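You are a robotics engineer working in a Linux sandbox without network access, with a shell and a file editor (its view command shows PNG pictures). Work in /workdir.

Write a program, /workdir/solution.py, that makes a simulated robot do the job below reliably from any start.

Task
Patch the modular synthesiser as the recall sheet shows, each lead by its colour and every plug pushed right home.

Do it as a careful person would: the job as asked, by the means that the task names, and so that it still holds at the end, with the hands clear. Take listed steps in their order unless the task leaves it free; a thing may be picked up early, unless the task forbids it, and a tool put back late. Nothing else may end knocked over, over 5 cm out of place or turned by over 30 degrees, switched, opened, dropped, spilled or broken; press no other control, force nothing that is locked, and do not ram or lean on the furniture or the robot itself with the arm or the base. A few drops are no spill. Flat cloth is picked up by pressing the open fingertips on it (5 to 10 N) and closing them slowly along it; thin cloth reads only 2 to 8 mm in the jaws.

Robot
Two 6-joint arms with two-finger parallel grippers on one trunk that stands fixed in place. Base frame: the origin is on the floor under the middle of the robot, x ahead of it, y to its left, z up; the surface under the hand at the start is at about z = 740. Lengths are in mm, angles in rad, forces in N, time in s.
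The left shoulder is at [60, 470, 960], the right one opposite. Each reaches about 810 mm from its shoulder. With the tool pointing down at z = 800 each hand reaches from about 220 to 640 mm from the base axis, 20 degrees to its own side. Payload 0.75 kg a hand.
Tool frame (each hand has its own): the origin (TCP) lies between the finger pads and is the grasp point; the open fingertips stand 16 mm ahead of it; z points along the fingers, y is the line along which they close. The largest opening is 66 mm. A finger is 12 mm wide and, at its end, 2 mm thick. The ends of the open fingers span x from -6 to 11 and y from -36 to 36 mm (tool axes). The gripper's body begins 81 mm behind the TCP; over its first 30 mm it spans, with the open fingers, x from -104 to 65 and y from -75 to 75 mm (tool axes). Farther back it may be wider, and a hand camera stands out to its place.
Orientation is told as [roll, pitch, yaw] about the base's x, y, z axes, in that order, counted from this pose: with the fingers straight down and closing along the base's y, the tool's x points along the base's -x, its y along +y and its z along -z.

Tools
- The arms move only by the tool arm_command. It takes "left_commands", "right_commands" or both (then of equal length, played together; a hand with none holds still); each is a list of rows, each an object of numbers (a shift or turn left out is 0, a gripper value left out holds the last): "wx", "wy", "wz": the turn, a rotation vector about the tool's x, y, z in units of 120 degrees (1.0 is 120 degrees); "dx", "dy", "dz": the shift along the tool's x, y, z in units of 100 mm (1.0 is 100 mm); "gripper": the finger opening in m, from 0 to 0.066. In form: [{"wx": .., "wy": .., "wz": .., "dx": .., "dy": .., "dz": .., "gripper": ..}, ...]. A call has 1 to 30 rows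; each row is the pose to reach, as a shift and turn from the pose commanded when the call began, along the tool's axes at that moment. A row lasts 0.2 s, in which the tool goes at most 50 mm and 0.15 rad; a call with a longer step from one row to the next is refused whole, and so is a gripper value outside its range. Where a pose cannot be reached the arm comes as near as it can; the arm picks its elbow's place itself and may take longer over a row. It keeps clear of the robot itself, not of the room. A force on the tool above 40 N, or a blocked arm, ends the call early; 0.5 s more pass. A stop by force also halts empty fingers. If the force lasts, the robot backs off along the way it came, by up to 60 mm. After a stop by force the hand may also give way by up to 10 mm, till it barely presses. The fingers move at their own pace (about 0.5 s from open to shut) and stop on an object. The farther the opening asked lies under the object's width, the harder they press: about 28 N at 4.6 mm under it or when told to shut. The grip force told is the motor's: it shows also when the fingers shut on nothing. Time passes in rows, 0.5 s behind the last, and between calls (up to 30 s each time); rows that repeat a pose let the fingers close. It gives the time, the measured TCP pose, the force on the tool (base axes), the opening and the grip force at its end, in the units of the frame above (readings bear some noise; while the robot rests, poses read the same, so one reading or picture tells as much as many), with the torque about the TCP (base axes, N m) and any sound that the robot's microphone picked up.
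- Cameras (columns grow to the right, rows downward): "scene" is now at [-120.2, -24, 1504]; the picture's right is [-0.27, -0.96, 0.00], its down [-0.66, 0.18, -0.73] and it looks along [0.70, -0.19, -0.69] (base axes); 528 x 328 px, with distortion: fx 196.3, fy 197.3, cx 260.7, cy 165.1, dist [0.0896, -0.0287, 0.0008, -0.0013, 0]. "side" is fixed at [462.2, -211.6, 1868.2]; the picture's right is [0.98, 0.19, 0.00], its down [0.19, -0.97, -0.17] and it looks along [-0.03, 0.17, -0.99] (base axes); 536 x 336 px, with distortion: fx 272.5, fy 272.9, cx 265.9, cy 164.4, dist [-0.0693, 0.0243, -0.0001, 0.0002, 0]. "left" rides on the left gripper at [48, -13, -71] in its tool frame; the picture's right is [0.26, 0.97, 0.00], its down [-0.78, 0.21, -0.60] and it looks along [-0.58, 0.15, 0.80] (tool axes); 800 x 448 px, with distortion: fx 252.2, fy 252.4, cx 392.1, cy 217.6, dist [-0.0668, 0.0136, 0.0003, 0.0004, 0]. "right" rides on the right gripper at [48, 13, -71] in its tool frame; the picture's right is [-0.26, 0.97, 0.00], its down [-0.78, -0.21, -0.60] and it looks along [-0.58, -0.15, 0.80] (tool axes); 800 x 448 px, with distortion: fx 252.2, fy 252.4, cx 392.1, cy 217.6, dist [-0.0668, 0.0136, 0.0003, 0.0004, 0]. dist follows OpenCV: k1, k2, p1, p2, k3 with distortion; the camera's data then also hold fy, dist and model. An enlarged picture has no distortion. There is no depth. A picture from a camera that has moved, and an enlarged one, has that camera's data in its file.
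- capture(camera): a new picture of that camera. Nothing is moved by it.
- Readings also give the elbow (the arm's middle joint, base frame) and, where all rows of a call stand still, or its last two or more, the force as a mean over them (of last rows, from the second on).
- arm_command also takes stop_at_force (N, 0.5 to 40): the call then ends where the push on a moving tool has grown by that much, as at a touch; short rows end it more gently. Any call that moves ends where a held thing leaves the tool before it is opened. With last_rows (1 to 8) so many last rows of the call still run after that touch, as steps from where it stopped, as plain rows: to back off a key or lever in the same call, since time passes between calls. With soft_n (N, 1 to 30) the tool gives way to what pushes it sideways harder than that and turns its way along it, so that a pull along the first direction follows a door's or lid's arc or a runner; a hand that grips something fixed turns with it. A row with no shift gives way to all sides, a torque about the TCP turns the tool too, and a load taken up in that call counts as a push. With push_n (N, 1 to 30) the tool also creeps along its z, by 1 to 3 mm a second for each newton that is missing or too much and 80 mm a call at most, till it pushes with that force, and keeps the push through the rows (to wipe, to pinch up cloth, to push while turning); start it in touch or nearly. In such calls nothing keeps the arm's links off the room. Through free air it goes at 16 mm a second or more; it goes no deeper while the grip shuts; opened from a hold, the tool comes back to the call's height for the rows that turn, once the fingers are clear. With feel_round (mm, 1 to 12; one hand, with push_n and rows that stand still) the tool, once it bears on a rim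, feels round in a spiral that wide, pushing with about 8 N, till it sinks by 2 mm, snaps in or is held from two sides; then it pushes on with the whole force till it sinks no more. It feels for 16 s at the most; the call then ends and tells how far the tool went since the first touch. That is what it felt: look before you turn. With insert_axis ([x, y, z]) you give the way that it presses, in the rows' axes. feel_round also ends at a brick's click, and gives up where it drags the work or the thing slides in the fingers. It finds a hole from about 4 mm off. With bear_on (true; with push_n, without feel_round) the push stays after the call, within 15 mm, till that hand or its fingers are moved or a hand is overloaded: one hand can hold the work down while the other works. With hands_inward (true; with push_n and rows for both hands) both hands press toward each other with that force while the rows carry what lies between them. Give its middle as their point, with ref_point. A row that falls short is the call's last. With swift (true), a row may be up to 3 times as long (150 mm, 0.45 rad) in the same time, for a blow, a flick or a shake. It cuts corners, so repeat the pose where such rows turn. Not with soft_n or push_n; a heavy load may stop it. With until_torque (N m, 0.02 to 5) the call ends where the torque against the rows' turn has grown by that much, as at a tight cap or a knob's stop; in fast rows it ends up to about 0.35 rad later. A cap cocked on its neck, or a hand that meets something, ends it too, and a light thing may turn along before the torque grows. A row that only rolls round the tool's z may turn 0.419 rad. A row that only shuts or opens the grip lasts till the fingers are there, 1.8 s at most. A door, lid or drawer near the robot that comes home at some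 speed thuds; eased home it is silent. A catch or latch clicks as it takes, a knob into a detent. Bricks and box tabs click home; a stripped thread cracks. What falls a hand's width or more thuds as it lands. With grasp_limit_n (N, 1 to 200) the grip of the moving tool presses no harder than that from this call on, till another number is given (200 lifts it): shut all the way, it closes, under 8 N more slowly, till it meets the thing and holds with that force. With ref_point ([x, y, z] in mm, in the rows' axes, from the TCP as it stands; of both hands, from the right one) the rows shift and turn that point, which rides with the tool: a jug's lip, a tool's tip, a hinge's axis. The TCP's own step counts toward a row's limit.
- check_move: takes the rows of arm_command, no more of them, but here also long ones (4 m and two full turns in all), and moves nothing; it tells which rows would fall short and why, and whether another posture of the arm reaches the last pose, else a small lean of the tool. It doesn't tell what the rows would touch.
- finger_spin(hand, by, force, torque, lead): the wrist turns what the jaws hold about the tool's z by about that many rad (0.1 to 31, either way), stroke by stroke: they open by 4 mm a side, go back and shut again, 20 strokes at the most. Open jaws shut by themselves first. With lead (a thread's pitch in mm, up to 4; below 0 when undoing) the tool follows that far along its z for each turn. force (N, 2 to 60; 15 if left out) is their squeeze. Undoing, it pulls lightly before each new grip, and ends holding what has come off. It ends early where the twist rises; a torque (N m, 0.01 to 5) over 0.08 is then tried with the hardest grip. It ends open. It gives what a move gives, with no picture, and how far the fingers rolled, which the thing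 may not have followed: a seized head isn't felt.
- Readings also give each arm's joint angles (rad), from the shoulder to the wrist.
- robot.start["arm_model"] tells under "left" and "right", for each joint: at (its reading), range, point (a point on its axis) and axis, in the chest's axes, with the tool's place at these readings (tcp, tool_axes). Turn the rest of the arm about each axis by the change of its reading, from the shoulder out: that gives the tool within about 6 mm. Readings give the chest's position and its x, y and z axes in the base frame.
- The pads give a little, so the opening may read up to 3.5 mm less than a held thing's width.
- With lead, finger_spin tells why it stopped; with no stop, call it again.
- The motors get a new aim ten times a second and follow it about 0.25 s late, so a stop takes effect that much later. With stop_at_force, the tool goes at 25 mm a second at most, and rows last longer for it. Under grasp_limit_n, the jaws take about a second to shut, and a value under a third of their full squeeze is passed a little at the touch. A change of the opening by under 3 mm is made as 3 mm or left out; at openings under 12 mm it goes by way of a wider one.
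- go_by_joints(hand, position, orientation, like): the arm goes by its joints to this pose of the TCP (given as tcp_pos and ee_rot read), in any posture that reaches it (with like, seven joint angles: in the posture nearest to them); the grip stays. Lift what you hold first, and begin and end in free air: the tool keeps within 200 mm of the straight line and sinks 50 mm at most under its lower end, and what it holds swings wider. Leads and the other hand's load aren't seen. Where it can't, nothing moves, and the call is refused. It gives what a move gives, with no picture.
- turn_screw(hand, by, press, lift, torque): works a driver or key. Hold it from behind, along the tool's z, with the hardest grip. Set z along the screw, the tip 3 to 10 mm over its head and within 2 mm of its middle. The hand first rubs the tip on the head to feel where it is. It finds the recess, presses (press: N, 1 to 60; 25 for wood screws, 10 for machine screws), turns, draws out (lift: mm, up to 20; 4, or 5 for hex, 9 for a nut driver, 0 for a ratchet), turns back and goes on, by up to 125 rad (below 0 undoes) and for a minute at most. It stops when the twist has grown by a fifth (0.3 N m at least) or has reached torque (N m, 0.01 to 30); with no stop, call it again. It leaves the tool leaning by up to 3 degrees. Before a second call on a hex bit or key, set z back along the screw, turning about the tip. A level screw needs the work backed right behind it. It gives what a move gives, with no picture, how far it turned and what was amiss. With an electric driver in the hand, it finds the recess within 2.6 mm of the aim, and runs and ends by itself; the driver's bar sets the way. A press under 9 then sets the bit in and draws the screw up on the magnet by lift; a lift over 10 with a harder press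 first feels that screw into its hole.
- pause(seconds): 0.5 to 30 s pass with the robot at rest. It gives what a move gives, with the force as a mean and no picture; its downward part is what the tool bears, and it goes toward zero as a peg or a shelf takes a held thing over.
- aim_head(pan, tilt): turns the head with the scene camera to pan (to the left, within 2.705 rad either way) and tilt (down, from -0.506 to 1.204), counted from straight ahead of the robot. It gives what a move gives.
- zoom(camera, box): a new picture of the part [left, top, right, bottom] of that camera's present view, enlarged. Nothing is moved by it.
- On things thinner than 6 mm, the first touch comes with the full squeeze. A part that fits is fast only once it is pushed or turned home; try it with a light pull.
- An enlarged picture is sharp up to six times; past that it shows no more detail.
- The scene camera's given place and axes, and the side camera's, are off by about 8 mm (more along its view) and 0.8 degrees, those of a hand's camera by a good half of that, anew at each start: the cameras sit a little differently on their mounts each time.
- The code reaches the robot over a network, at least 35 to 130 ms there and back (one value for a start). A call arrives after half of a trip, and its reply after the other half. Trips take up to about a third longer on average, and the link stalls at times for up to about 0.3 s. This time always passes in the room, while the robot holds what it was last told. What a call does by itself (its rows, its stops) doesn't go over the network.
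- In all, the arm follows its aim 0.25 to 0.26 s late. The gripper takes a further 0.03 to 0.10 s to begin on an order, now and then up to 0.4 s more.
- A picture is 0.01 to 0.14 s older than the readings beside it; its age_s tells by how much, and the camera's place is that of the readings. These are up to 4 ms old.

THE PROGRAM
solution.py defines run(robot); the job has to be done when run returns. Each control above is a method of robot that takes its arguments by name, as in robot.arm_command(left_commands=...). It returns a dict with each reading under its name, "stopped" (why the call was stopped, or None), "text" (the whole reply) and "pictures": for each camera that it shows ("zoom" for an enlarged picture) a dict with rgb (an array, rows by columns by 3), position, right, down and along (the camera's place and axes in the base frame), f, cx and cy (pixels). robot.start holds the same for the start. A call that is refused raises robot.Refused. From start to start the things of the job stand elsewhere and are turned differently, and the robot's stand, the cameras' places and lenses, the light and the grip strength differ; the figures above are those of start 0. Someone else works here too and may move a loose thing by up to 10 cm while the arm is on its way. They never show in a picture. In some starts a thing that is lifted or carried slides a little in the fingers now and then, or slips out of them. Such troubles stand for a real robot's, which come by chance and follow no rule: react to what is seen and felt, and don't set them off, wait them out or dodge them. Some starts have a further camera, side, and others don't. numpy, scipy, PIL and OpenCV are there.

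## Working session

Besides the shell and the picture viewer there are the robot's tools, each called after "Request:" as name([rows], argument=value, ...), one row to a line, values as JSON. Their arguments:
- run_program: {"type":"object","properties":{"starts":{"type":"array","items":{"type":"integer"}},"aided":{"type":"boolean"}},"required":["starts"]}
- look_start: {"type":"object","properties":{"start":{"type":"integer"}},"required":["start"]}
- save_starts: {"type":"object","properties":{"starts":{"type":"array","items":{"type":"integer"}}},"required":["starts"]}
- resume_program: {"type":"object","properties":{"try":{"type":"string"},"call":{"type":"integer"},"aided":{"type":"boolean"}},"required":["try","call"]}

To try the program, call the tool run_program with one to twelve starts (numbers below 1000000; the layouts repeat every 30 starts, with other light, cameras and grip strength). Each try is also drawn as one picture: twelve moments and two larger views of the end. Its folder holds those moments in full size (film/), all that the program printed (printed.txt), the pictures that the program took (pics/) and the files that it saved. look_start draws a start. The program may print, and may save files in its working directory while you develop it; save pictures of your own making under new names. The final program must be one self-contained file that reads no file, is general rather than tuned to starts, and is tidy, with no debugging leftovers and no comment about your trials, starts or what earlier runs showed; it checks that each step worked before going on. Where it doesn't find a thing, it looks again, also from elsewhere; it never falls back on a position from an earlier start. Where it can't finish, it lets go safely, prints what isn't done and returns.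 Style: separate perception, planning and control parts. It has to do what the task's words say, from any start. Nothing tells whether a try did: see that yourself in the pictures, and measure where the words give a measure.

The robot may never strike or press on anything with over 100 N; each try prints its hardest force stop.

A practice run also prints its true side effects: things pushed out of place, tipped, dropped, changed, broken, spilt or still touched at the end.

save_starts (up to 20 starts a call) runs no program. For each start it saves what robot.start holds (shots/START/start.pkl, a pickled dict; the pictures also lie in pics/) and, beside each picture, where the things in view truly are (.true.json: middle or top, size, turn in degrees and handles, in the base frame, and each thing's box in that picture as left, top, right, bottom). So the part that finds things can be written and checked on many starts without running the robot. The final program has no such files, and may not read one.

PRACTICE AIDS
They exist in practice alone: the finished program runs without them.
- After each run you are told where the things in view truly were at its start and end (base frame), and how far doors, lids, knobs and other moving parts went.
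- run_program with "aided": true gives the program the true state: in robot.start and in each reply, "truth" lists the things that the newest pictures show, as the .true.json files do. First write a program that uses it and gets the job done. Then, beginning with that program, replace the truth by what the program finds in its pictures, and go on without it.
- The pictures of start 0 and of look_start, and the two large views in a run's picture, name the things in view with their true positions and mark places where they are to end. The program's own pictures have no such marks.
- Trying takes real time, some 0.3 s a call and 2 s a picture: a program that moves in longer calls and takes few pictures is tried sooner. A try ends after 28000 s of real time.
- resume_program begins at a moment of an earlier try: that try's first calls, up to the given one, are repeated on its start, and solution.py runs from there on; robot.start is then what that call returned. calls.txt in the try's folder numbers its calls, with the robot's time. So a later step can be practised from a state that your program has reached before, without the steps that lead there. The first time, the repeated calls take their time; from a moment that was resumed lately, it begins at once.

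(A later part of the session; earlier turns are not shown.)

```bash
cd /workdir; cat src/e_plug.py
```

```text
# --------------------------------------------------------------------------------------------------
# Perception: colours and plugs
# --------------------------------------------------------------------------------------------------

# hue in degrees, its tolerance, least saturation
HUES = {"red": (-3.0, 12.0, 0.7), "yellow": (-56.0, 9.0, 0.95), "green": (-127.0, 25.0, 0.35),
        "blue": (148.0, 22.0, 0.5), "purple": (85.0, 22.0, 0.33)}
COLOURS = (*HUES, "white")

# A plug's outline: distance from the pin's tip, radius.
PIN_LENGTH, PIN_RADIUS, BARREL_END, BARREL_RADIUS, PLUG_LENGTH = 29.4, 3.0, 61.8, 7.0, 74.0
CABLE_LENGTH, CABLE_BEND = 345.0, 34.0
GOOD_FIT = 0.55  # the least share of a plug's outline that has to lie on edges in the picture
PROFILE = np.array([(0.0, 1.8), (1.5, PIN_RADIUS), (PIN_LENGTH, PIN_RADIUS), (PIN_LENGTH, 6.05), (30.9, BARREL_RADIUS),
                    (BARREL_END, BARREL_RADIUS), (65.6, 4.4), (PLUG_LENGTH, 3.3)])


def hue_and_saturation(logs):
    """Hue and saturation from the logarithms of red, green and blue; both are free of brightness."""
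    red, blue = logs[..., 0] - logs[..., 1], logs[..., 2] - logs[..., 1]
    u, v = red - blue / 2, blue * np.sqrt(0.75)
    return np.arctan2(v, u), np.hypot(u, v)


def likeness(rgb, colour):
    """How much pixels look like a lead of this colour, from 0 to 1."""
    angle, saturation = hue_and_saturation(np.log(np.asarray(rgb, np.float32) + 4.0))
    brightest = np.max(rgb, axis=-1)
    if colour == "white":
        return ramp(saturation, 0.3, 0.15) * ramp(brightest, 70.0, 130.0)
    hue, tolerance, least = HUES[colour]
    off = np.abs(wrap(angle - deg(hue))) / deg(tolerance)
    return ramp(off, 1.4, 0.8) * ramp(saturation, 0.8 * least, 1.1 * least) * ramp(brightest, 14.0, 26.0)


@dataclass
class Plug:
    """A plug's pin tip, and its axis from the tip toward the cable."""
    tip: np.ndarray
    axis: np.ndarray

    def at(self, along):
        return self.tip + np.multiply.outer(along, self.axis)

    def moved(self, matrix):
        return Plug(apply(matrix, self.tip), matrix[:3, :3] @ self.axis)

    def varied(self, five):
        """The plug shifted, and tilted about its barrel."""
        axis = unit(basis(self.axis) @ [five[3], five[4], 1.0])
        return Plug(self.at(40.0) + five[:3] - 40.0 * axis, axis)


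# Where a plug's outline is traced: along both its sides, and round three rims (distance, radius, facing, angles).
SIDE_SPOTS = np.r_[np.arange(4.0, 25.0, 3.0), np.arange(32.0, 61.0, 2.4), 62.7, 63.7, 64.7, 68.0, 70.5, 73.0]
RIMS = ((*PROFILE[0], -1, deg([-50, -20, 20, 50])), (*PROFILE[3], -1, deg([-65, -55, -45, -35, 35, 45, 55, 65])),
        (*PROFILE[-1], 1, deg([-45, -15, 15, 45])))
OUTLINE_SPOTS = np.concatenate([SIDE_SPOTS, SIDE_SPOTS] + [np.full(len(rim[3]), rim[0]) for rim in RIMS])
ON_PIN = OUTLINE_SPOTS < PIN_LENGTH


def plug_outline(plug, eye):
    """Points of the plug's outline as seen from the eye, and the outward directions there."""
    along, radius = np.tile(SIDE_SPOTS, 2), np.tile(np.interp(SIDE_SPOTS, *PROFILE.T), 2)
    slope = (np.interp(along + 0.1, *PROFILE.T) - radius) / 0.1
    depth = (plug.tip - eye) @ plug.axis
    away = plug.tip - eye - depth * plug.axis
    cosine = np.clip((slope * (depth + along) - radius) / np.linalg.norm(away), -0.95, 0.95)
    sine = np.sqrt(1 - cosine ** 2) * np.repeat([1, -1], len(SIDE_SPOTS))
    away, side = unit(away), unit(np.cross(plug.axis, away))
    radial = np.outer(cosine, away) + np.outer(sine, side)
    points, outward = [plug.at(along) + radius[:, None] * radial], [radial - np.outer(slope, plug.axis)]
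    for rim_along, rim_radius, facing, angles in RIMS:
        radial = np.outer(np.cos(angles), away * -facing * np.sign(depth + rim_along)) + np.outer(np.sin(angles), side)
        points.append(plug.at(rim_along) + rim_radius * radial)
        normal = np.cross(np.cross(plug.axis, radial), points[-1] - eye)
        outward.append(normal * facing * np.sign(normal @ plug.axis)[:, None])
    return np.vstack(points), unit(np.vstack(outward))


class EdgeFinder:
    """Finds what may be a plug's edges in a view, near those of a guess."""

    def __init__(self, view, colour):
        self.view = view
        self.image = cv2.GaussianBlur(np.sqrt(view.rgb + 4.0), (0, 0), 0.8)
        self.colour = colour
        self.rarity = 0.0 if colour == "white" else 0.8  # walls, paper and pins look white too

    def find(self, plug, reach):
        """For each point of the outline its pixel, its normal, and the offsets (mm) and strengths of some edges."""
        points, outward = plug_outline(plug, self.view.eye)
        pixels = self.view.project(points)
        along = self.view.project(points + 0.1 * np.cross(unit(points - self.view.eye), outward)) - pixels
        along /= np.maximum(np.linalg.norm(along, axis=1, keepdims=True), 1e-9)
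        normals = np.c_[along[:, 1], -along[:, 0]]
        normals *= np.sign(np.sum(normals * (self.view.project(points + 0.1 * outward) - pixels), axis=1))[:, None]
        scale = self.view.scale_at(plug.at(40.0))
        inset, half = max(round(2.6 * scale), 4), math.ceil(2 * max(reach * scale, 2.0))
        steps = np.arange(-half - inset, half + inset + 1) / 2
        lines = pixels[:, None] + steps[None, :, None] * normals[:, None]
        spread = np.where(np.arange(len(points)) < 2 * len(SIDE_SPOTS), 0.5, 0.2)[:, None, None] * scale * along[:, None]
        profile = np.mean([sample(self.image, lines + share * spread) for share in (-1.5, -0.5, 0.5, 1.5)], axis=0)

        def beside(values, offset):
            return values[:, inset + offset:len(steps) - inset + offset]

        step = np.linalg.norm(beside(profile, 2) - beside(profile, -2), axis=2)
        like = likeness(np.maximum(profile ** 2 - 4.0, 0.0), self.colour)
        inside, outside = np.maximum(beside(like, -inset), beside(like, -inset // 2)), beside(like, max(inset // 2, 4))
        unlike_inside, unlike_outside = 1.0 - self.rarity * inside, 1.0 - self.rarity * outside
        fitting = np.select([ON_PIN[:, None], OUTLINE_SPOTS[:, None] == PLUG_LENGTH],
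                            [0.6 * unlike_inside * unlike_outside, 0.6 * inside], (0.3 + 0.7 * inside) * unlike_outside)
        peaks = (step[:, 1:-1] >= step[:, :-2]) & (step[:, 1:-1] > step[:, 2:])
        strength = (ramp(step, 0.25, 1.2) * fitting)[:, 1:-1] * peaks * self.view.shows(points, 3.0)[:, None]
        places = steps[inset + 1:-inset - 1] + peak_offset(step[:, :-2], step[:, 1:-1], step[:, 2:]).clip(-1, 1) / 2
        best = np.argsort(-strength, axis=1)[:, :5]
        return pixels, normals / scale, np.take_along_axis(places, best, 1) / scale, np.take_along_axis(strength, best, 1)


def linearised(plug, errors):
    """The errors of a plug, and their slopes along its five freedoms."""
    now = errors(plug)
    return now, np.array([(errors(plug.varied(step)) - now) / step.sum() for step in np.diag([0.01] * 3 + [0.0002] * 2)]).T


def fit_plug(view, colour, guess, prior, reaches=(4.0, 3.0, 1.5), with_pin=True):
    """Draws a guess onto the plug's edges; returns the plug and the share of its outline that lies on edges."""
    finder, plug, counted = EdgeFinder(view, colour), guess, ~ON_PIN | with_pin
    finest = max(0.11, 0.35 / view.scale_at(plug.at(40.0)))
    for reach in reaches:
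        pixels, normals, offsets, strengths = finder.find(plug, reach)
        strengths *= counted[:, None]
        _, slopes = linearised(plug, lambda p: np.sum((view.project(plug_outline(p, view.eye)[0]) - pixels) * normals, axis=1))
        misfit, pulls = linearised(plug, prior)
        stiffness = pulls.T @ pulls
        scatter = np.linalg.cholesky(np.linalg.inv(slopes.T @ slopes / len(slopes) / (0.25 * reach) ** 2 + stiffness))
        moves = np.random.default_rng(0).normal(size=(150, 5)) @ scatter.T * np.linspace(0.0, 1.3, 150)[:, None]
        for noise in np.r_[np.geomspace(max(0.1 * reach, finest), finest, 6), finest, finest]:
            support = strengths * np.exp(-0.5 * ((offsets - (moves @ slopes.T)[..., None]) / (1.5 * noise)) ** 2)
            weights = support / (support.sum(axis=2, keepdims=True) + 0.08) / (1.5 * noise) ** 2
            moves = np.linalg.solve((slopes.T * weights.sum(axis=2)[:, None]) @ slopes + stiffness,
                                    ((weights * offsets).sum(axis=2) @ slopes - misfit @ pulls)[..., None])[..., 0]
        best = np.argmax(np.log(support.sum(axis=2) + 0.08).sum(axis=1) - 0.5 * ((moves @ pulls.T + misfit) ** 2).sum(axis=1))
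        plug = plug.varied(moves[best])
    shown = view.shows(plug_outline(plug, view.eye)[0], 3.0) & counted
    return plug, ramp(support[best].sum(axis=1), 0.03, 0.2).sum() / max(shown.sum(), counted.sum() / 2)


def plug_pattern():
    """Spots round a plug's barrel (along, across) and how their colour speaks for or against it."""
    parts = [(np.arange(33, 60, 3.7), (-4.5, -1.5, 1.5, 4.5), 1.0), (np.arange(64, 84, 3), (0,), 0.3),
             (np.arange(32, 62, 5), (-10.5, 10.5), -0.8), (np.arange(68, 82, 4), (-7.5, 7.5), -0.3),
             ((18, 21.5, 25), (-5.5, 5.5), -0.4), ((10, 15, 20, 25), (0,), -0.2)]
    spots = [(along - 45.0, across, weight / len(alongs) / len(acrosses))
             for alongs, acrosses, weight in parts for along in alongs for across in acrosses]
    return np.array(spots)[:, :2], np.array(spots)[:, 2]


def sketch_plugs(view, colour, frame, half_x, half_y):
    """Rough plugs that lie on the x-y plane of a frame, found by their colour; the likeliest first."""
    xs, ys = np.arange(-half_x, half_x), np.arange(-half_y, half_y)
    flat = view.flatten(likeness(view.rgb, colour).astype(np.float32), frame, xs, ys)
    thick = cv2.blur(flat, (7, 7)) - 0.7 * cv2.blur(flat, (41, 41))
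    places = np.argwhere(thick[::2, ::2] > 0.3) * 2
    places = places[np.argsort(-thick[tuple(places.T)])[:4000]]
    if not len(places):
        return []
    flat, (spots, weights), angles = cv2.GaussianBlur(flat, (0, 0), 1.0), plug_pattern(), deg(np.arange(0, 360, 7.5))
    merits = np.array([sample(flat, (places[:, None] + spots @ turn_z(-angle)[:2, :2])[..., ::-1]) @ weights for angle in angles])
    found, best = [], merits.max(axis=0)
    while best.max() > 0.8 and len(found) < 4:
        place, angle = places[np.argmax(best)], angles[np.argmax(merits[:, np.argmax(best)])]
        axis = frame[:3, :3] @ heading(angle)
        found.append(Plug(apply(frame, [*(place + [xs[0], ys[0]]), 0.0]) - 45.0 * axis, axis))
        best[(np.abs((places - place) @ turn_z(angle)[:2, :2]) < [35.0, 11.0]).all(axis=1)] = 0.0
    return found


def near_guess(guess, shift, tilt):
    """A prior that holds a plug's barrel within about so many mm, and its axis within so many rad, of a guess."""
    return lambda plug: np.r_[(plug.at(45.0) - guess.at(45.0)) / shift, (plug.axis - guess.axis) / tilt]


def in_fingers(tool, held, shift, tilt):
    """A prior that holds a plug midway between the fingers, and near a given place in the tool frame."""
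    def errors(plug):
        plug = plug.moved(into)
        return np.r_[(plug.at(spot) - held.at(spot) * [1, 0, 1]) / [shift, 0.5, shift],
                     (plug.axis - held.axis * [1, 0, 1]) / [tilt, 0.012, tilt]]
    into, spot = inverse(tool), grip_spot(held)
    return errors


def grip_spot(held):
    """How far from its tip the fingers hold a plug that is given in the tool frame."""
    return held.tip[0] / -held.axis[0]


def lying_plugs(view, colour, middle, half):
    """The plugs of a colour that lie on a level top, within so many mm (x, y) of a place on it."""
    plugs = []
    for guess in sketch_plugs(view, colour, pose(place=middle + BARREL_RADIUS * UP), *half):
        plug, share = fit_plug(view, colour, guess, near_guess(guess, np.array([5.0, 5.0, 1.0]), np.array([0.2, 0.2, 0.04])))
        if share > GOOD_FIT:
            plugs.append(plug)
    return plugs


def outline_kernels():
    """Weights over a plug's picture (1 mm cells) for edges along it, for edges across it, and for its colour."""
    along, across = np.mgrid[-3:88, -9:10].astype(float)
    radius = np.interp(along, *PROFILE.T, left=-9.0, right=2.6)
    side, barrel = np.exp(-(np.abs(across) - radius) ** 2), (along > 33) & (along < 62) & (np.abs(across) < 5)
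    ends = np.exp(-(along - PIN_LENGTH) ** 2) * (np.abs(across) < 7) + np.exp(-along ** 2) * (np.abs(across) < 3)
    return side / side.sum(), 0.4 * ends / ends.sum() - 0.5 * barrel / barrel.sum(), 0.6 * barrel / barrel.sum()


def outlined_plugs(view, colour, guess, doubt):
    """Rough plugs round a guess, found by their edges; the likeliest first."""
    side = unit(np.cross(guess.at(45.0) - view.eye, guess.axis))
    frame = pose(np.c_[guess.axis, side, np.cross(guess.axis, side)], guess.at(45.0))
    image = cv2.GaussianBlur(view.rgb, (0, 0), max(0.4 * view.scale_at(guess.at(45.0)), 0.5))
    images = np.sqrt(image + 4.0), likeness(image, colour).astype(np.float32)
    sizes = np.exp(np.linspace(-1, 1, 5) * min(doubt / distance(view.eye, guess.at(45.0)), 0.4))
    reach, kernels, found = round(1.6 * doubt + 6), outline_kernels(), []
    xs, ys = np.arange(-48.0 - reach, 43.0 + reach), np.arange(-9.0 - reach, 10.0 + reach)
    for angle, size in itertools.product(deg(np.linspace(-1, 1, 11) * (12.0 + doubt / 2)), sizes):
        turned = frame @ pose(turn_z(angle))
        flat, like = (view.flatten(image, turned, size * xs, size * ys) for image in images)
        layers = [ramp(np.linalg.norm(np.gradient(flat, axis=axis), axis=2), 0.1, 0.6) for axis in (1, 0)] + [like]
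        merits = sum(cv2.matchTemplate(layer.astype(np.float32), kernel.astype(np.float32), cv2.TM_CCORR)
                     for layer, kernel in zip(layers, kernels))
        spot = np.subtract(np.unravel_index(np.argmax(merits), merits.shape), reach)
        barrel = view.eye + (apply(turned, [*size * spot, 0.0]) - view.eye) / size
        found.append((merits.max(), Plug(barrel - 45.0 * turned[:3, 0], turned[:3, 0])))
    plugs = []
    for _, plug in sorted(found, key=lambda item: -item[0]):
        if all(distance(plug.at(45.0), other.at(45.0)) > 8.0 for other in plugs):
            plugs.append(plug)
    return plugs[:4]


def find_plug(view, colour, guess, doubt):
    """The plug within about so many mm of a guess, and how well it fits."""
    plug, share = fit_plug(view, colour, guess, near_guess(guess, doubt, 0.03 * doubt))
    if share > 0.8 or (share > GOOD_FIT and doubt < 5.0):
        return plug, share
    fits = [fit_plug(view, colour, rough, near_guess(rough, doubt, 0.4), (5.0, 4.0, 3.0, 1.5))
            for rough in outlined_plugs(view, colour, guess, doubt)]
    return max([(plug, share + 0.03)] + fits, key=lambda fit: fit[1])


def standing_plug(view, colour, mouth):
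    """The plug of this colour that stands in a jack, home or not; None if it does not show there."""
    fits = []
    for proud in (0.0, 6.0, 12.0, 18.0, 24.0):
        guess = Plug(mouth + (proud - PIN_LENGTH) * UP, UP)
        fits.append(fit_plug(view, colour, guess, near_guess(guess, np.array([0.7, 0.7, 4.0]), 0.02), (4.0, 1.5), False))
    plug, share = max(fits, key=lambda fit: fit[1])
    note(f"standing {colour} {share:.2f}", plug.at(PIN_LENGTH) - mouth, np.degrees(plug.axis[:2]))
    return plug if share > GOOD_FIT else None


def lead_marks(view, colours, middle, half):
    """Where each lead lies on the desk, as points, and for each pair the area in which the second lies across the first."""
    frame, (xs, ys) = pose(place=[*middle[:2], TABLE_Z + 4.0]), (np.arange(-size, size) for size in half)
    masks = {colour: (view.flatten(likeness(view.rgb, colour).astype(np.float32), frame, xs, ys) > 0.5).astype(np.uint8)
             for colour in colours}
    disc = cv2.getStructuringElement(cv2.MORPH_ELLIPSE, (15, 15))
    bridged = {colour: cv2.morphologyEx(mask, cv2.MORPH_CLOSE, disc) for colour, mask in masks.items()}
    points = {colour: apply(frame, np.insert(np.argwhere(mask[::2, ::2]) * 2.0 - half, 2, 0.0, axis=1))
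              for colour, mask in masks.items()}
    return points, collections.Counter({(under, over): int((bridged[under] & masks[over]).sum())
                                        for under, over in itertools.permutations(colours, 2)})


def moved_panel(view, panel, seated):
    """The panel's new frame, if its free jacks and seated plugs fit another place clearly better than the known one."""
    rings = apply(panel, find_rings(view, panel, 200.0, 300.0, 1.0, 0.55) * [1, 1, 0])
    free = [jack for jack in range(len(JACKS)) if jack not in seated]
    frames = np.array([panel] + [pose(axes, ring - axes @ JACKS[jack]) for yaw in deg(np.arange(-40.0, 40.0, 1.5))
                                 for axes in [panel[:3, :3] @ turn_z(yaw)] for ring in rings for jack in free])
    if len(rings) < 2:
        return None
    places = np.einsum("fij,nj->fni", frames[:, :3, :3], JACKS) + frames[:, None, :3, 3]
    gaps = distance(places[:, free, None], rings)
    merits = ramp(gaps.min(axis=2), 7.0, 4.0).sum(axis=1)
    for jack, colour in seated.items():
        merits += likeness(sample(view.rgb, view.project(places[:, jack] + 16.0 * UP)), colour)
    best = np.argmax(merits)
    rivals = merits[distance(places, places[best]).max(axis=1) > 25.0]
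    jacks, found = np.nonzero(gaps[best] < 5.0)
    note(f"panel check {merits[0]:.1f} best {merits[best]:.1f} rival {rivals.max(initial=0):.1f} rings {len(jacks)}", (frames[best] - panel)[:3, 3])
    if len(jacks) < 2 or merits[best] < max(merits[0] + 2.5, rivals.max(initial=0.0) + 1.5):
        return None
    known, seen = JACKS[free][jacks], rings[found]
    yaw = np.angle(np.vdot((known - known.mean(axis=0)) @ [1, 1j, 0], (seen - seen.mean(axis=0)) @ [1, 1j, 0]))
    return pose(turn_z(yaw), seen.mean(axis=0) - turn_z(yaw) @ known.mean(axis=0))
```

```bash
cd /workdir; cat src/k_room.py src/l_plan.py
```

```text
# --------------------------------------------------------------------------------------------------
# Planning: what the arms must keep clear of (a body is a set of balls: x, y, z, radius)
# --------------------------------------------------------------------------------------------------

FINGER_BALLS = np.array([(3.0, 1.0, 12.5, 3.0), (4.5, 2.5, 3.0, 4.0), (7.0, 5.0, -9.0, 6.0), (11.0, 8.0, -24.0, 9.0),
                         (16.0, 12.0, -42.0, 12.0), (16.0, 14.0, -62.0, 14.0)])
BODY_BALLS = np.array([(x, y, -96.0, 16.0) for x in (-12.0, 12.0) for y in (-60.0, -30.0, 0.0, 30.0, 60.0)]
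                      + [(-82.0, y, -120.0, 28.0) for y in (-8.0, 8.0)]
                      + [(-45.0, 0.0, -122.0, 20.0), (0.0, 0.0, -130.0, 36.0), (0.0, 0.0, -170.0, 36.0)])
FINGER_END, FINGERS = 8, 24  # so many of a hand's first balls make up the ends of its fingers, and the whole fingers
NO_BALLS = np.zeros((0, 4))
FAR = 5000.0
CABLE_GIVE = 10.0  # a cable may be brushed so far aside


@functools.lru_cache(maxsize=None)
def hand_balls(sign, gap):
    """The gripper in its tool frame, fingertips first."""
    fingers = [ball * [x, y, 1, 1] + [0, y * gap / 2, 0, 0] for ball in FINGER_BALLS for x in (-1, 1) for y in (-1, 1)]
    return np.vstack([fingers, BODY_BALLS, [(52.0, 13.0 * sign, -88.0, 18.0)]])


def moved_balls(matrix, balls):
    return np.c_[apply(matrix, balls[:, :3]), balls[:, 3]]


def rod(start, end, radius, count):
    return np.c_[np.linspace(start, end, count), np.full(count, radius)]


def plug_balls(plug, first=3.0, last=PLUG_LENGTH):
    along = np.arange(first, last, 7.0)
    return np.c_[plug.at(along), np.interp(along, *PROFILE.T)]


def cable_balls(first, second):
    """Roughly how the cable arches between two plugs."""
    share = np.linspace(0.0, 1.0, 24)[:, None]
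    blends = np.c_[(1 - share) ** 3, 3 * share * (1 - share) ** 2, 3 * share ** 2 * (1 - share), share ** 3]
    for reach in np.arange(40.0, 240.0, 20.0):
        curve = blends @ np.r_[first.at(PLUG_LENGTH + np.array([0, reach])), second.at(PLUG_LENGTH + np.array([reach, 0]))]
        if distance(curve[1:], curve[:-1]).sum() > CABLE_LENGTH - 15.0:
            break
    return np.c_[curve, np.full(len(curve), 3.0)]


def dangling_balls(held):
    """How a lead's cable and other plug hang from a held plug."""
    out, lengths = heading(math.atan2(held.axis[1], held.axis[0])), np.linspace(0.0, CABLE_LENGTH + PLUG_LENGTH, 30)
    slopes = 4 * np.arctan(math.tan(angle_between(held.axis, -UP) / 4) * np.exp(-(lengths[1:] - lengths[1] / 2) / CABLE_BEND))
    curve = held.at(PLUG_LENGTH) + np.cumsum(np.outer(np.sin(slopes), out) - np.outer(np.cos(slopes), UP), axis=0) * lengths[1]
    return np.c_[curve, np.full(len(curve), 3.0)]


def hanging_plug(held):
    return Plug(dangling_balls(held)[-1, :3], UP)


def arm_balls(model, joints, gap, load=NO_BALLS):
    """An arm from its fingertips to its elbow, with what it holds (given in the tool frame)."""
    elbow, wrist, tool = model.chain(joints + model.offsets)
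    hand = moved_balls(tool, np.vstack([hand_balls(model.sign, round(gap)), load]))
    return moved_balls(model.base, np.vstack([hand, rod(wrist, elbow, 38.0, 7)]))


def apart(balls, others):
    """The least gap between two bodies."""
    return (cdist(balls[:, :3], others[:, :3]) - balls[:, 3:] - others[:, 3]).min() if len(others) else np.inf


class Block:
    def __init__(self, low, high, frame=np.eye(4)):
        self.middle, self.half = np.add(low, high) / 2, np.subtract(high, low) / 2
        self.into = inverse(frame)

    def gap(self, balls):
        beyond = np.abs(apply(self.into, balls[:, :3]) - self.middle) - self.half
        return (np.linalg.norm(np.maximum(beyond, 0), axis=1) + np.minimum(beyond.max(axis=1), 0) - balls[:, 3]).min()


class Room:
    """The furniture, and what is known so far of the things on the desk."""

    def __init__(self):
        self.panel = self.sheet = None
        self.seated, self.plugs, self.cables = {}, NO_BALLS, NO_BALLS
        self.blocks = {"stand": Block((-FAR, -FAR, 0), (200, FAR, 835)),
                       "wall": Block((-FAR, -FAR, 0), (FAR, -690, FAR)),
                       "partition": Block((900, -FAR, 0), (FAR, FAR, FAR)),
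                       "synthesiser": Block((0, -400, 0), (FAR, 400, 830)),
                       "sheet": Block((540, -400, 0), (FAR, 400, 1000))}

    def set_panel(self, panel):
        self.panel = panel
        self.blocks["synthesiser"] = Block((-70, -181, -FAR), (108, 181, 0), panel)
        self.blocks["knobs"] = Block((72, -155, -FAR), (98, 155, 22), panel)
        self.set_seated(None, None)

    def set_sheet(self, sheet):
        """The sheet's face, and the prop behind it."""
        height, width = SHEET_HALF_SIZE
        self.sheet = sheet
        self.blocks["sheet"] = Block((-height, -width, -200.0), (height, width, 2.0), sheet)

    def jack(self, number):
        return apply(self.panel, JACKS[number])

    def plug_in(self, jack):
        return Plug(self.jack(jack) - PIN_LENGTH * UP, UP)

    def seated_balls(self, jacks):
        """The plugs in these jacks, with the stiff start of their cables."""
        return np.vstack([NO_BALLS] + [plug_balls(self.plug_in(jack), 36.0, 100.0) for jack in jacks])

    def jacks_of(self, colour):
        return [jack for jack in self.seated if self.seated[jack] == colour]

    def set_seated(self, jack, colour):
        """Notes which lead sits in a jack; None for an empty one."""
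        self.seated = {number: lead for number, lead in {**self.seated, jack: colour}.items() if lead}
        self.plugs = self.seated_balls(self.seated)
        self.cables = np.vstack([NO_BALLS] + [cable_balls(*map(self.plug_in, self.jacks_of(lead)))
                                              for lead in COLOURS if len(self.jacks_of(lead)) == 2])

    def clearance(self, balls, skip=()):
        gaps = [block.gap(balls) for name, block in self.blocks.items() if name not in skip]
        if "desk" not in skip:
            gaps.append((balls[:, 2] - balls[:, 3]).min() - TABLE_Z)
        if "plugs" not in skip:
            gaps += [apart(balls, self.plugs), max(apart(balls, self.cables), -5.0) + CABLE_GIVE]
        return min(gaps)


def find_route(start, goal, clearance, valid, rng, wanted=30.0, tries=200):
    """Postures from start to goal (joint vectors of one or both arms) that keep clear, or None."""
    def spread(corners):
        legs = [np.linspace(a, b, int(np.abs(b - a).max() / 0.05) + 2)[1:] for a, b in zip(corners, corners[1:])]
        return np.vstack(legs)

    def rate(vias):
        path = spread([start, *vias, goal])
        gaps = np.array([clearance(joints) for joints in path])
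        due = np.minimum(np.minimum(ends[0] + 150 * distance(path, start), ends[1] + 150 * distance(path, goal)), wanted)
        lack = np.maximum(due - gaps, 0.0)
        unsafe = np.any(gaps < np.minimum(ends[0] - 2.0 + 20 * distance(path, start), 4.0))
        return distance(path[1:], path[:-1]).sum() + np.sum((lack / 15.0) ** 2) + 5.0 * unsafe, lack.max(), unsafe, path

    ends = clearance(start), clearance(goal)
    if ends[1] < 4.0:
        return None
    vias = np.linspace(start, goal, 4)[1:3]
    best = rate(vias)
    for _ in range(tries):
        if best[1] < 0.3 * wanted and not best[2]:
            break
        shifts = rng.normal(size=(1, len(start))) * rng.choice([0.08, 0.2, 0.45]) * (rng.random(len(start)) < 0.5)
        other = vias + shifts * [[[1], [0]], [[0], [1]], [[1], [1]]][rng.integers(3)]
        if all(map(valid, other)) and (rating := rate(other))[0] < best[0]:
            vias, best = other, rating
    return None if best[2] else best[3]


# --------------------------------------------------------------------------------------------------
# Planning: where to look from
# --------------------------------------------------------------------------------------------------

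SIGHT = unit([-0.17, 0.0, 1.0])  # the middle of what the fingers leave free of a hand camera's view, in tool axes


def bearing(model, point):
    """The azimuth of a point from the arm's shoulder."""
    return math.atan2(point[1] - model.shoulder[1], point[0] - model.shoulder[0])


def in_sight(model, tool, points):
    """Which points the hand's camera shows, clear of the fingers."""
    rays = apply(inverse(tool), points) - model.mount[:3, 3]
    pixels = model.lens.project(points, tool @ model.mount)
    return (rays[..., 0] > -0.46 * rays[..., 2]) & np.all((pixels > 12) & (pixels < model.lens.size - 12), axis=-1)


def outlooks(model, target, azimuths, tilts, rolls, reaches):
    """Postures that look at the target, by the tool's azimuth, tilt and roll (degrees) and the camera's distance."""
    for azimuth, tilt, roll, reach in itertools.product(azimuths, tilts, rolls, reaches):
        axes = tool_axes(*deg([azimuth, tilt, roll]))
        joints = model.posture(pose(axes, target - axes @ (SIGHT * reach + model.mount[:3, 3])), 0.15)
        if joints is not None:
            yield joints


def diverse(postures, count, start):
    """Some of the postures that differ much from each other, in an order that is short to travel."""
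    postures = np.array(postures)
    weights, chosen, tour = np.array([3.0, 2.0, 2.0, 1.0, 1.5, 0.7]), [], [start]
    for _ in range(min(count, len(postures))):
        known = np.array(chosen or [postures.mean(axis=0)])
        chosen.append(postures[np.argmax(cdist(postures * weights, known * weights).min(axis=1))])
    while chosen:
        tour.append(chosen.pop(int(np.argmin(np.abs(np.array(chosen) - tour[-1]).max(axis=1)))))
    return tour[1:]


# --------------------------------------------------------------------------------------------------
# Planning: grips, and the way into a jack
# --------------------------------------------------------------------------------------------------

def gripped(along, slant, depth=5.0):
    """A plug in the tool frame: held so far from its tip, and pointing so many degrees off the fingers."""
    axis = -np.array([math.sin(deg(slant)), 0.0, math.cos(deg(slant))])
    return Plug(depth * UP - along * axis, axis)


PIN_SPOT, BARREL_SPOT = 14.0, 49.0
PUSH_GRIP = gripped(BARREL_SPOT, 51.0)  # slanted, so that the hand stays above the panel while the plug is upright
OVER_JACK = 95.0


def tools_round(held, plug, step=10):
    """The tool poses, all round a plug's axis, that bring a plug in the tool frame onto it."""
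    outer, inner = basis(plug.axis), basis(held.axis).T
    for spin in range(0, 360, step):
        axes = outer @ turn_z(deg(spin)) @ inner
        yield pose(axes, plug.tip - axes @ held.tip)


def realigned(tool, held, plug):
    """The pose nearest to this one that brings a plug in the tool frame onto another."""
    axes = turn_onto(tool[:3, :3] @ held.axis, plug.axis) @ tool[:3, :3]
    return pose(axes, plug.tip - axes @ held.tip)


def backed(tool, length):
    return shifted(tool, -length * tool[:3, 2])


def withdrawn(home):
    """Where a hand waits clear of the plug that it has seated."""
    return shifted(backed(home, 45.0), 100.0 * UP)


def strain(model, joints):
    """How awkward a posture is: about 0 with room to all sides, 1 or more near a limit."""
    return (3.0 * max(0.45 - model.margin(joints), 0.0)) ** 2 + 0.06 * (joints[3] ** 2 + (joints[3] + joints[5]) ** 2)


def entries(model, room, jack, held=PUSH_GRIP):
    """The tool poses from which this arm can seat a plug in a jack, each with its strain and its body."""
    for tool in tools_round(held, room.plug_in(jack), 4):
        postures = [model.posture(stop) for stop in (tool, shifted(tool, (PIN_LENGTH + OVER_JACK) * UP),
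                                                     shifted(tool, 50.0 * UP), withdrawn(tool), backed(tool, 50.0))]
        if all(joints is not None for joints in postures) and np.abs(np.diff(postures, axis=0)).max() < 1.0:
            balls = arm_balls(model, postures[0], 24.0)
            if room.clearance(balls[FINGER_END:], ("plugs",)) > 2.0:
                yield tool, max(strain(model, joints) for joints in postures), balls


def crowding(gap):
    return (np.maximum(14.0 - gap, 0.0) / 7.0) ** 2


def brushing(gap):
    return (np.clip(20.0 - gap, 0.0, 40.0) / 25.0) ** 2


def slack(first, second):
    """How much cable is to spare between two plugs, once it has room to bend."""
    return CABLE_LENGTH - 60.0 - distance(first.at(PLUG_LENGTH + 30.0), second.at(PLUG_LENGTH + 30.0))


def carries(model, held, plug, step=15):
    """The postures that bring a plug in the tool frame onto another, each with its tool pose."""
    for tool in tools_round(held, plug, step):
        if (joints := model.posture(tool, 0.12)) is not None:
            yield joints, tool


def cheapest(options, further_cost, limit=400):
    """The best of some (cost, ...) tuples, given a further cost that takes longer to work out."""
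    best, least = None, np.inf
    for option in sorted(options, key=lambda option: option[0])[:limit]:
        if option[0] >= least:
            break
        if (cost := option[0] + further_cost(*option[1:])) < least:
            best, least = option[1:], cost
    note(f"chose at {least:.2f}")
    return best


def squeeze(gap, least, wanted):
    """The cost of a gap: nothing if it is as wide as wanted, and too much under the least."""
    return np.inf if gap < least else 2.0 * (max(wanted - gap, 0.0) / (wanted - least)) ** 2


def grip_slant(held):
    return np.degrees(math.atan2(-held.axis[0], -held.axis[2]))


def by_pin(held):
    return grip_spot(held) < PIN_LENGTH


def grip_is(held, grip):
    """Whether a plug sits in the fingers about as meant."""
    spot = grip_spot(held)
    return abs(grip_slant(held) - grip_slant(grip)) < 9.0 and abs(spot - grip_spot(grip)) < 7.0 and -6.0 < held.at(spot)[2] < 13.0


def fit_to_push(held):
    return grip_is(held, PUSH_GRIP)


def clutter(marks, colour, plug, spot):
    """How much of any cable or other plug lies where the fingers would close on this spot of a plug, from 0 to 1."""
    count = 0
    for lead, points in marks.items():
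        along, across = (points - plug.at(spot)) @ plug.axis, np.abs((points - plug.tip) @ unit(np.cross(UP, plug.axis)))
        count += np.sum((np.abs(along) < 13.0) & (across < 17.0) & (across > (10.5 if lead == colour else 5.0)))
    return ramp(count, 2.0, 14.0)


def next_probe(misses, view_line):
    """Where a hole is likeliest, from its seen place, after the pin has met the rim at some offsets."""
    steps = np.arange(-6.0, 6.1, 0.25)
    grid = np.stack(np.meshgrid(steps, steps, indexing="ij"), axis=-1)
    belief = np.exp(-0.5 * ((grid @ view_line / 1.8) ** 2 + (grid @ [-view_line[1], view_line[0]] / 0.9) ** 2))
    for miss in misses:
        belief *= 0.03 + ramp(distance(grid, miss), 0.8, 2.2)
    return np.r_[grid.reshape(-1, 2)[np.argmax(ndimage.gaussian_filter(belief, 3.0))], 0.0]


# --------------------------------------------------------------------------------------------------
# Planning: the order of the leads, and which arm seats which plug
# --------------------------------------------------------------------------------------------------

class Planner:
    """Weighs every order by how awkward the arms' postures are, and how near they pass what is already seated."""

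    PASSING = (0.0, 0.25, 0.6)  # by the number of plugs seated by the arm that picks the lead up

    def __init__(self, models, room, patch, failures):
        self.patch, self.ways, self.failures = patch, {}, failures
        jacks = list(itertools.chain(*patch.values()))
        plugs = {jack: room.seated_balls([jack]) for jack in jacks}
        cables = {colour: cable_balls(*map(room.plug_in, pair)) for colour, pair in patch.items()}
        for model, jack in itertools.product(models, jacks):
            if ways := list(entries(model, room, jack)):
                costs = {name: cost(np.array([apart(body, balls) for _, _, body in ways]))
                         for things, cost in ((plugs, crowding), (cables, brushing)) for name, balls in things.items()}
                self.ways[model.side, jack] = np.array([way[1] for way in ways]), costs

    def entry_cost(self, side, jack, seated):
        if (side, jack) not in self.ways:
            return 1000.0
        strains, costs = self.ways[side, jack]
        cables = sum(costs[colour] for colour, pair in self.patch.items() if seated.issuperset(pair))
        plugs = np.max([0 * strains] + [costs[other] for other in seated], axis=0)
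        return (strains + plugs + cables).min() + 0.5 * len(self.failures[side, jack])

    def lead_plan(self, colour, seated, picker, pushers=()):
        """The cost and the steps (side, jack) that finish one lead; some of its plugs' pushers may be settled."""
        plans = []
        for jacks in itertools.permutations(set(self.patch[colour]) - seated):
            for sides in itertools.product(SIDES, repeat=len(jacks)):
                if not collections.Counter(pushers) - collections.Counter(sides):
                    cost = sum(self.entry_cost(side, jack, seated | set(jacks[:number]))
                               for number, (side, jack) in enumerate(zip(sides, jacks)))
                    plans.append((cost + self.PASSING[sides.count(picker)], list(zip(sides, jacks))))
        return min(plans)

    def next_lead(self, seated, pickers, delays):
        """The lead to go on with; pickers tells the open leads' sides, delays the cost of taking one of them now."""
        def cost_from(colour, seated, rest):
            return self.lead_plan(colour, seated, pickers[colour])[0] + least(seated.union(self.patch[colour]), rest - {colour})

        @functools.lru_cache(maxsize=None)
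        def least(seated, rest):
            return min((cost_from(colour, seated, rest) for colour in rest), default=0.0)

        return min(pickers, key=lambda colour: cost_from(colour, frozenset(seated), frozenset(pickers)) + delays[colour])
```

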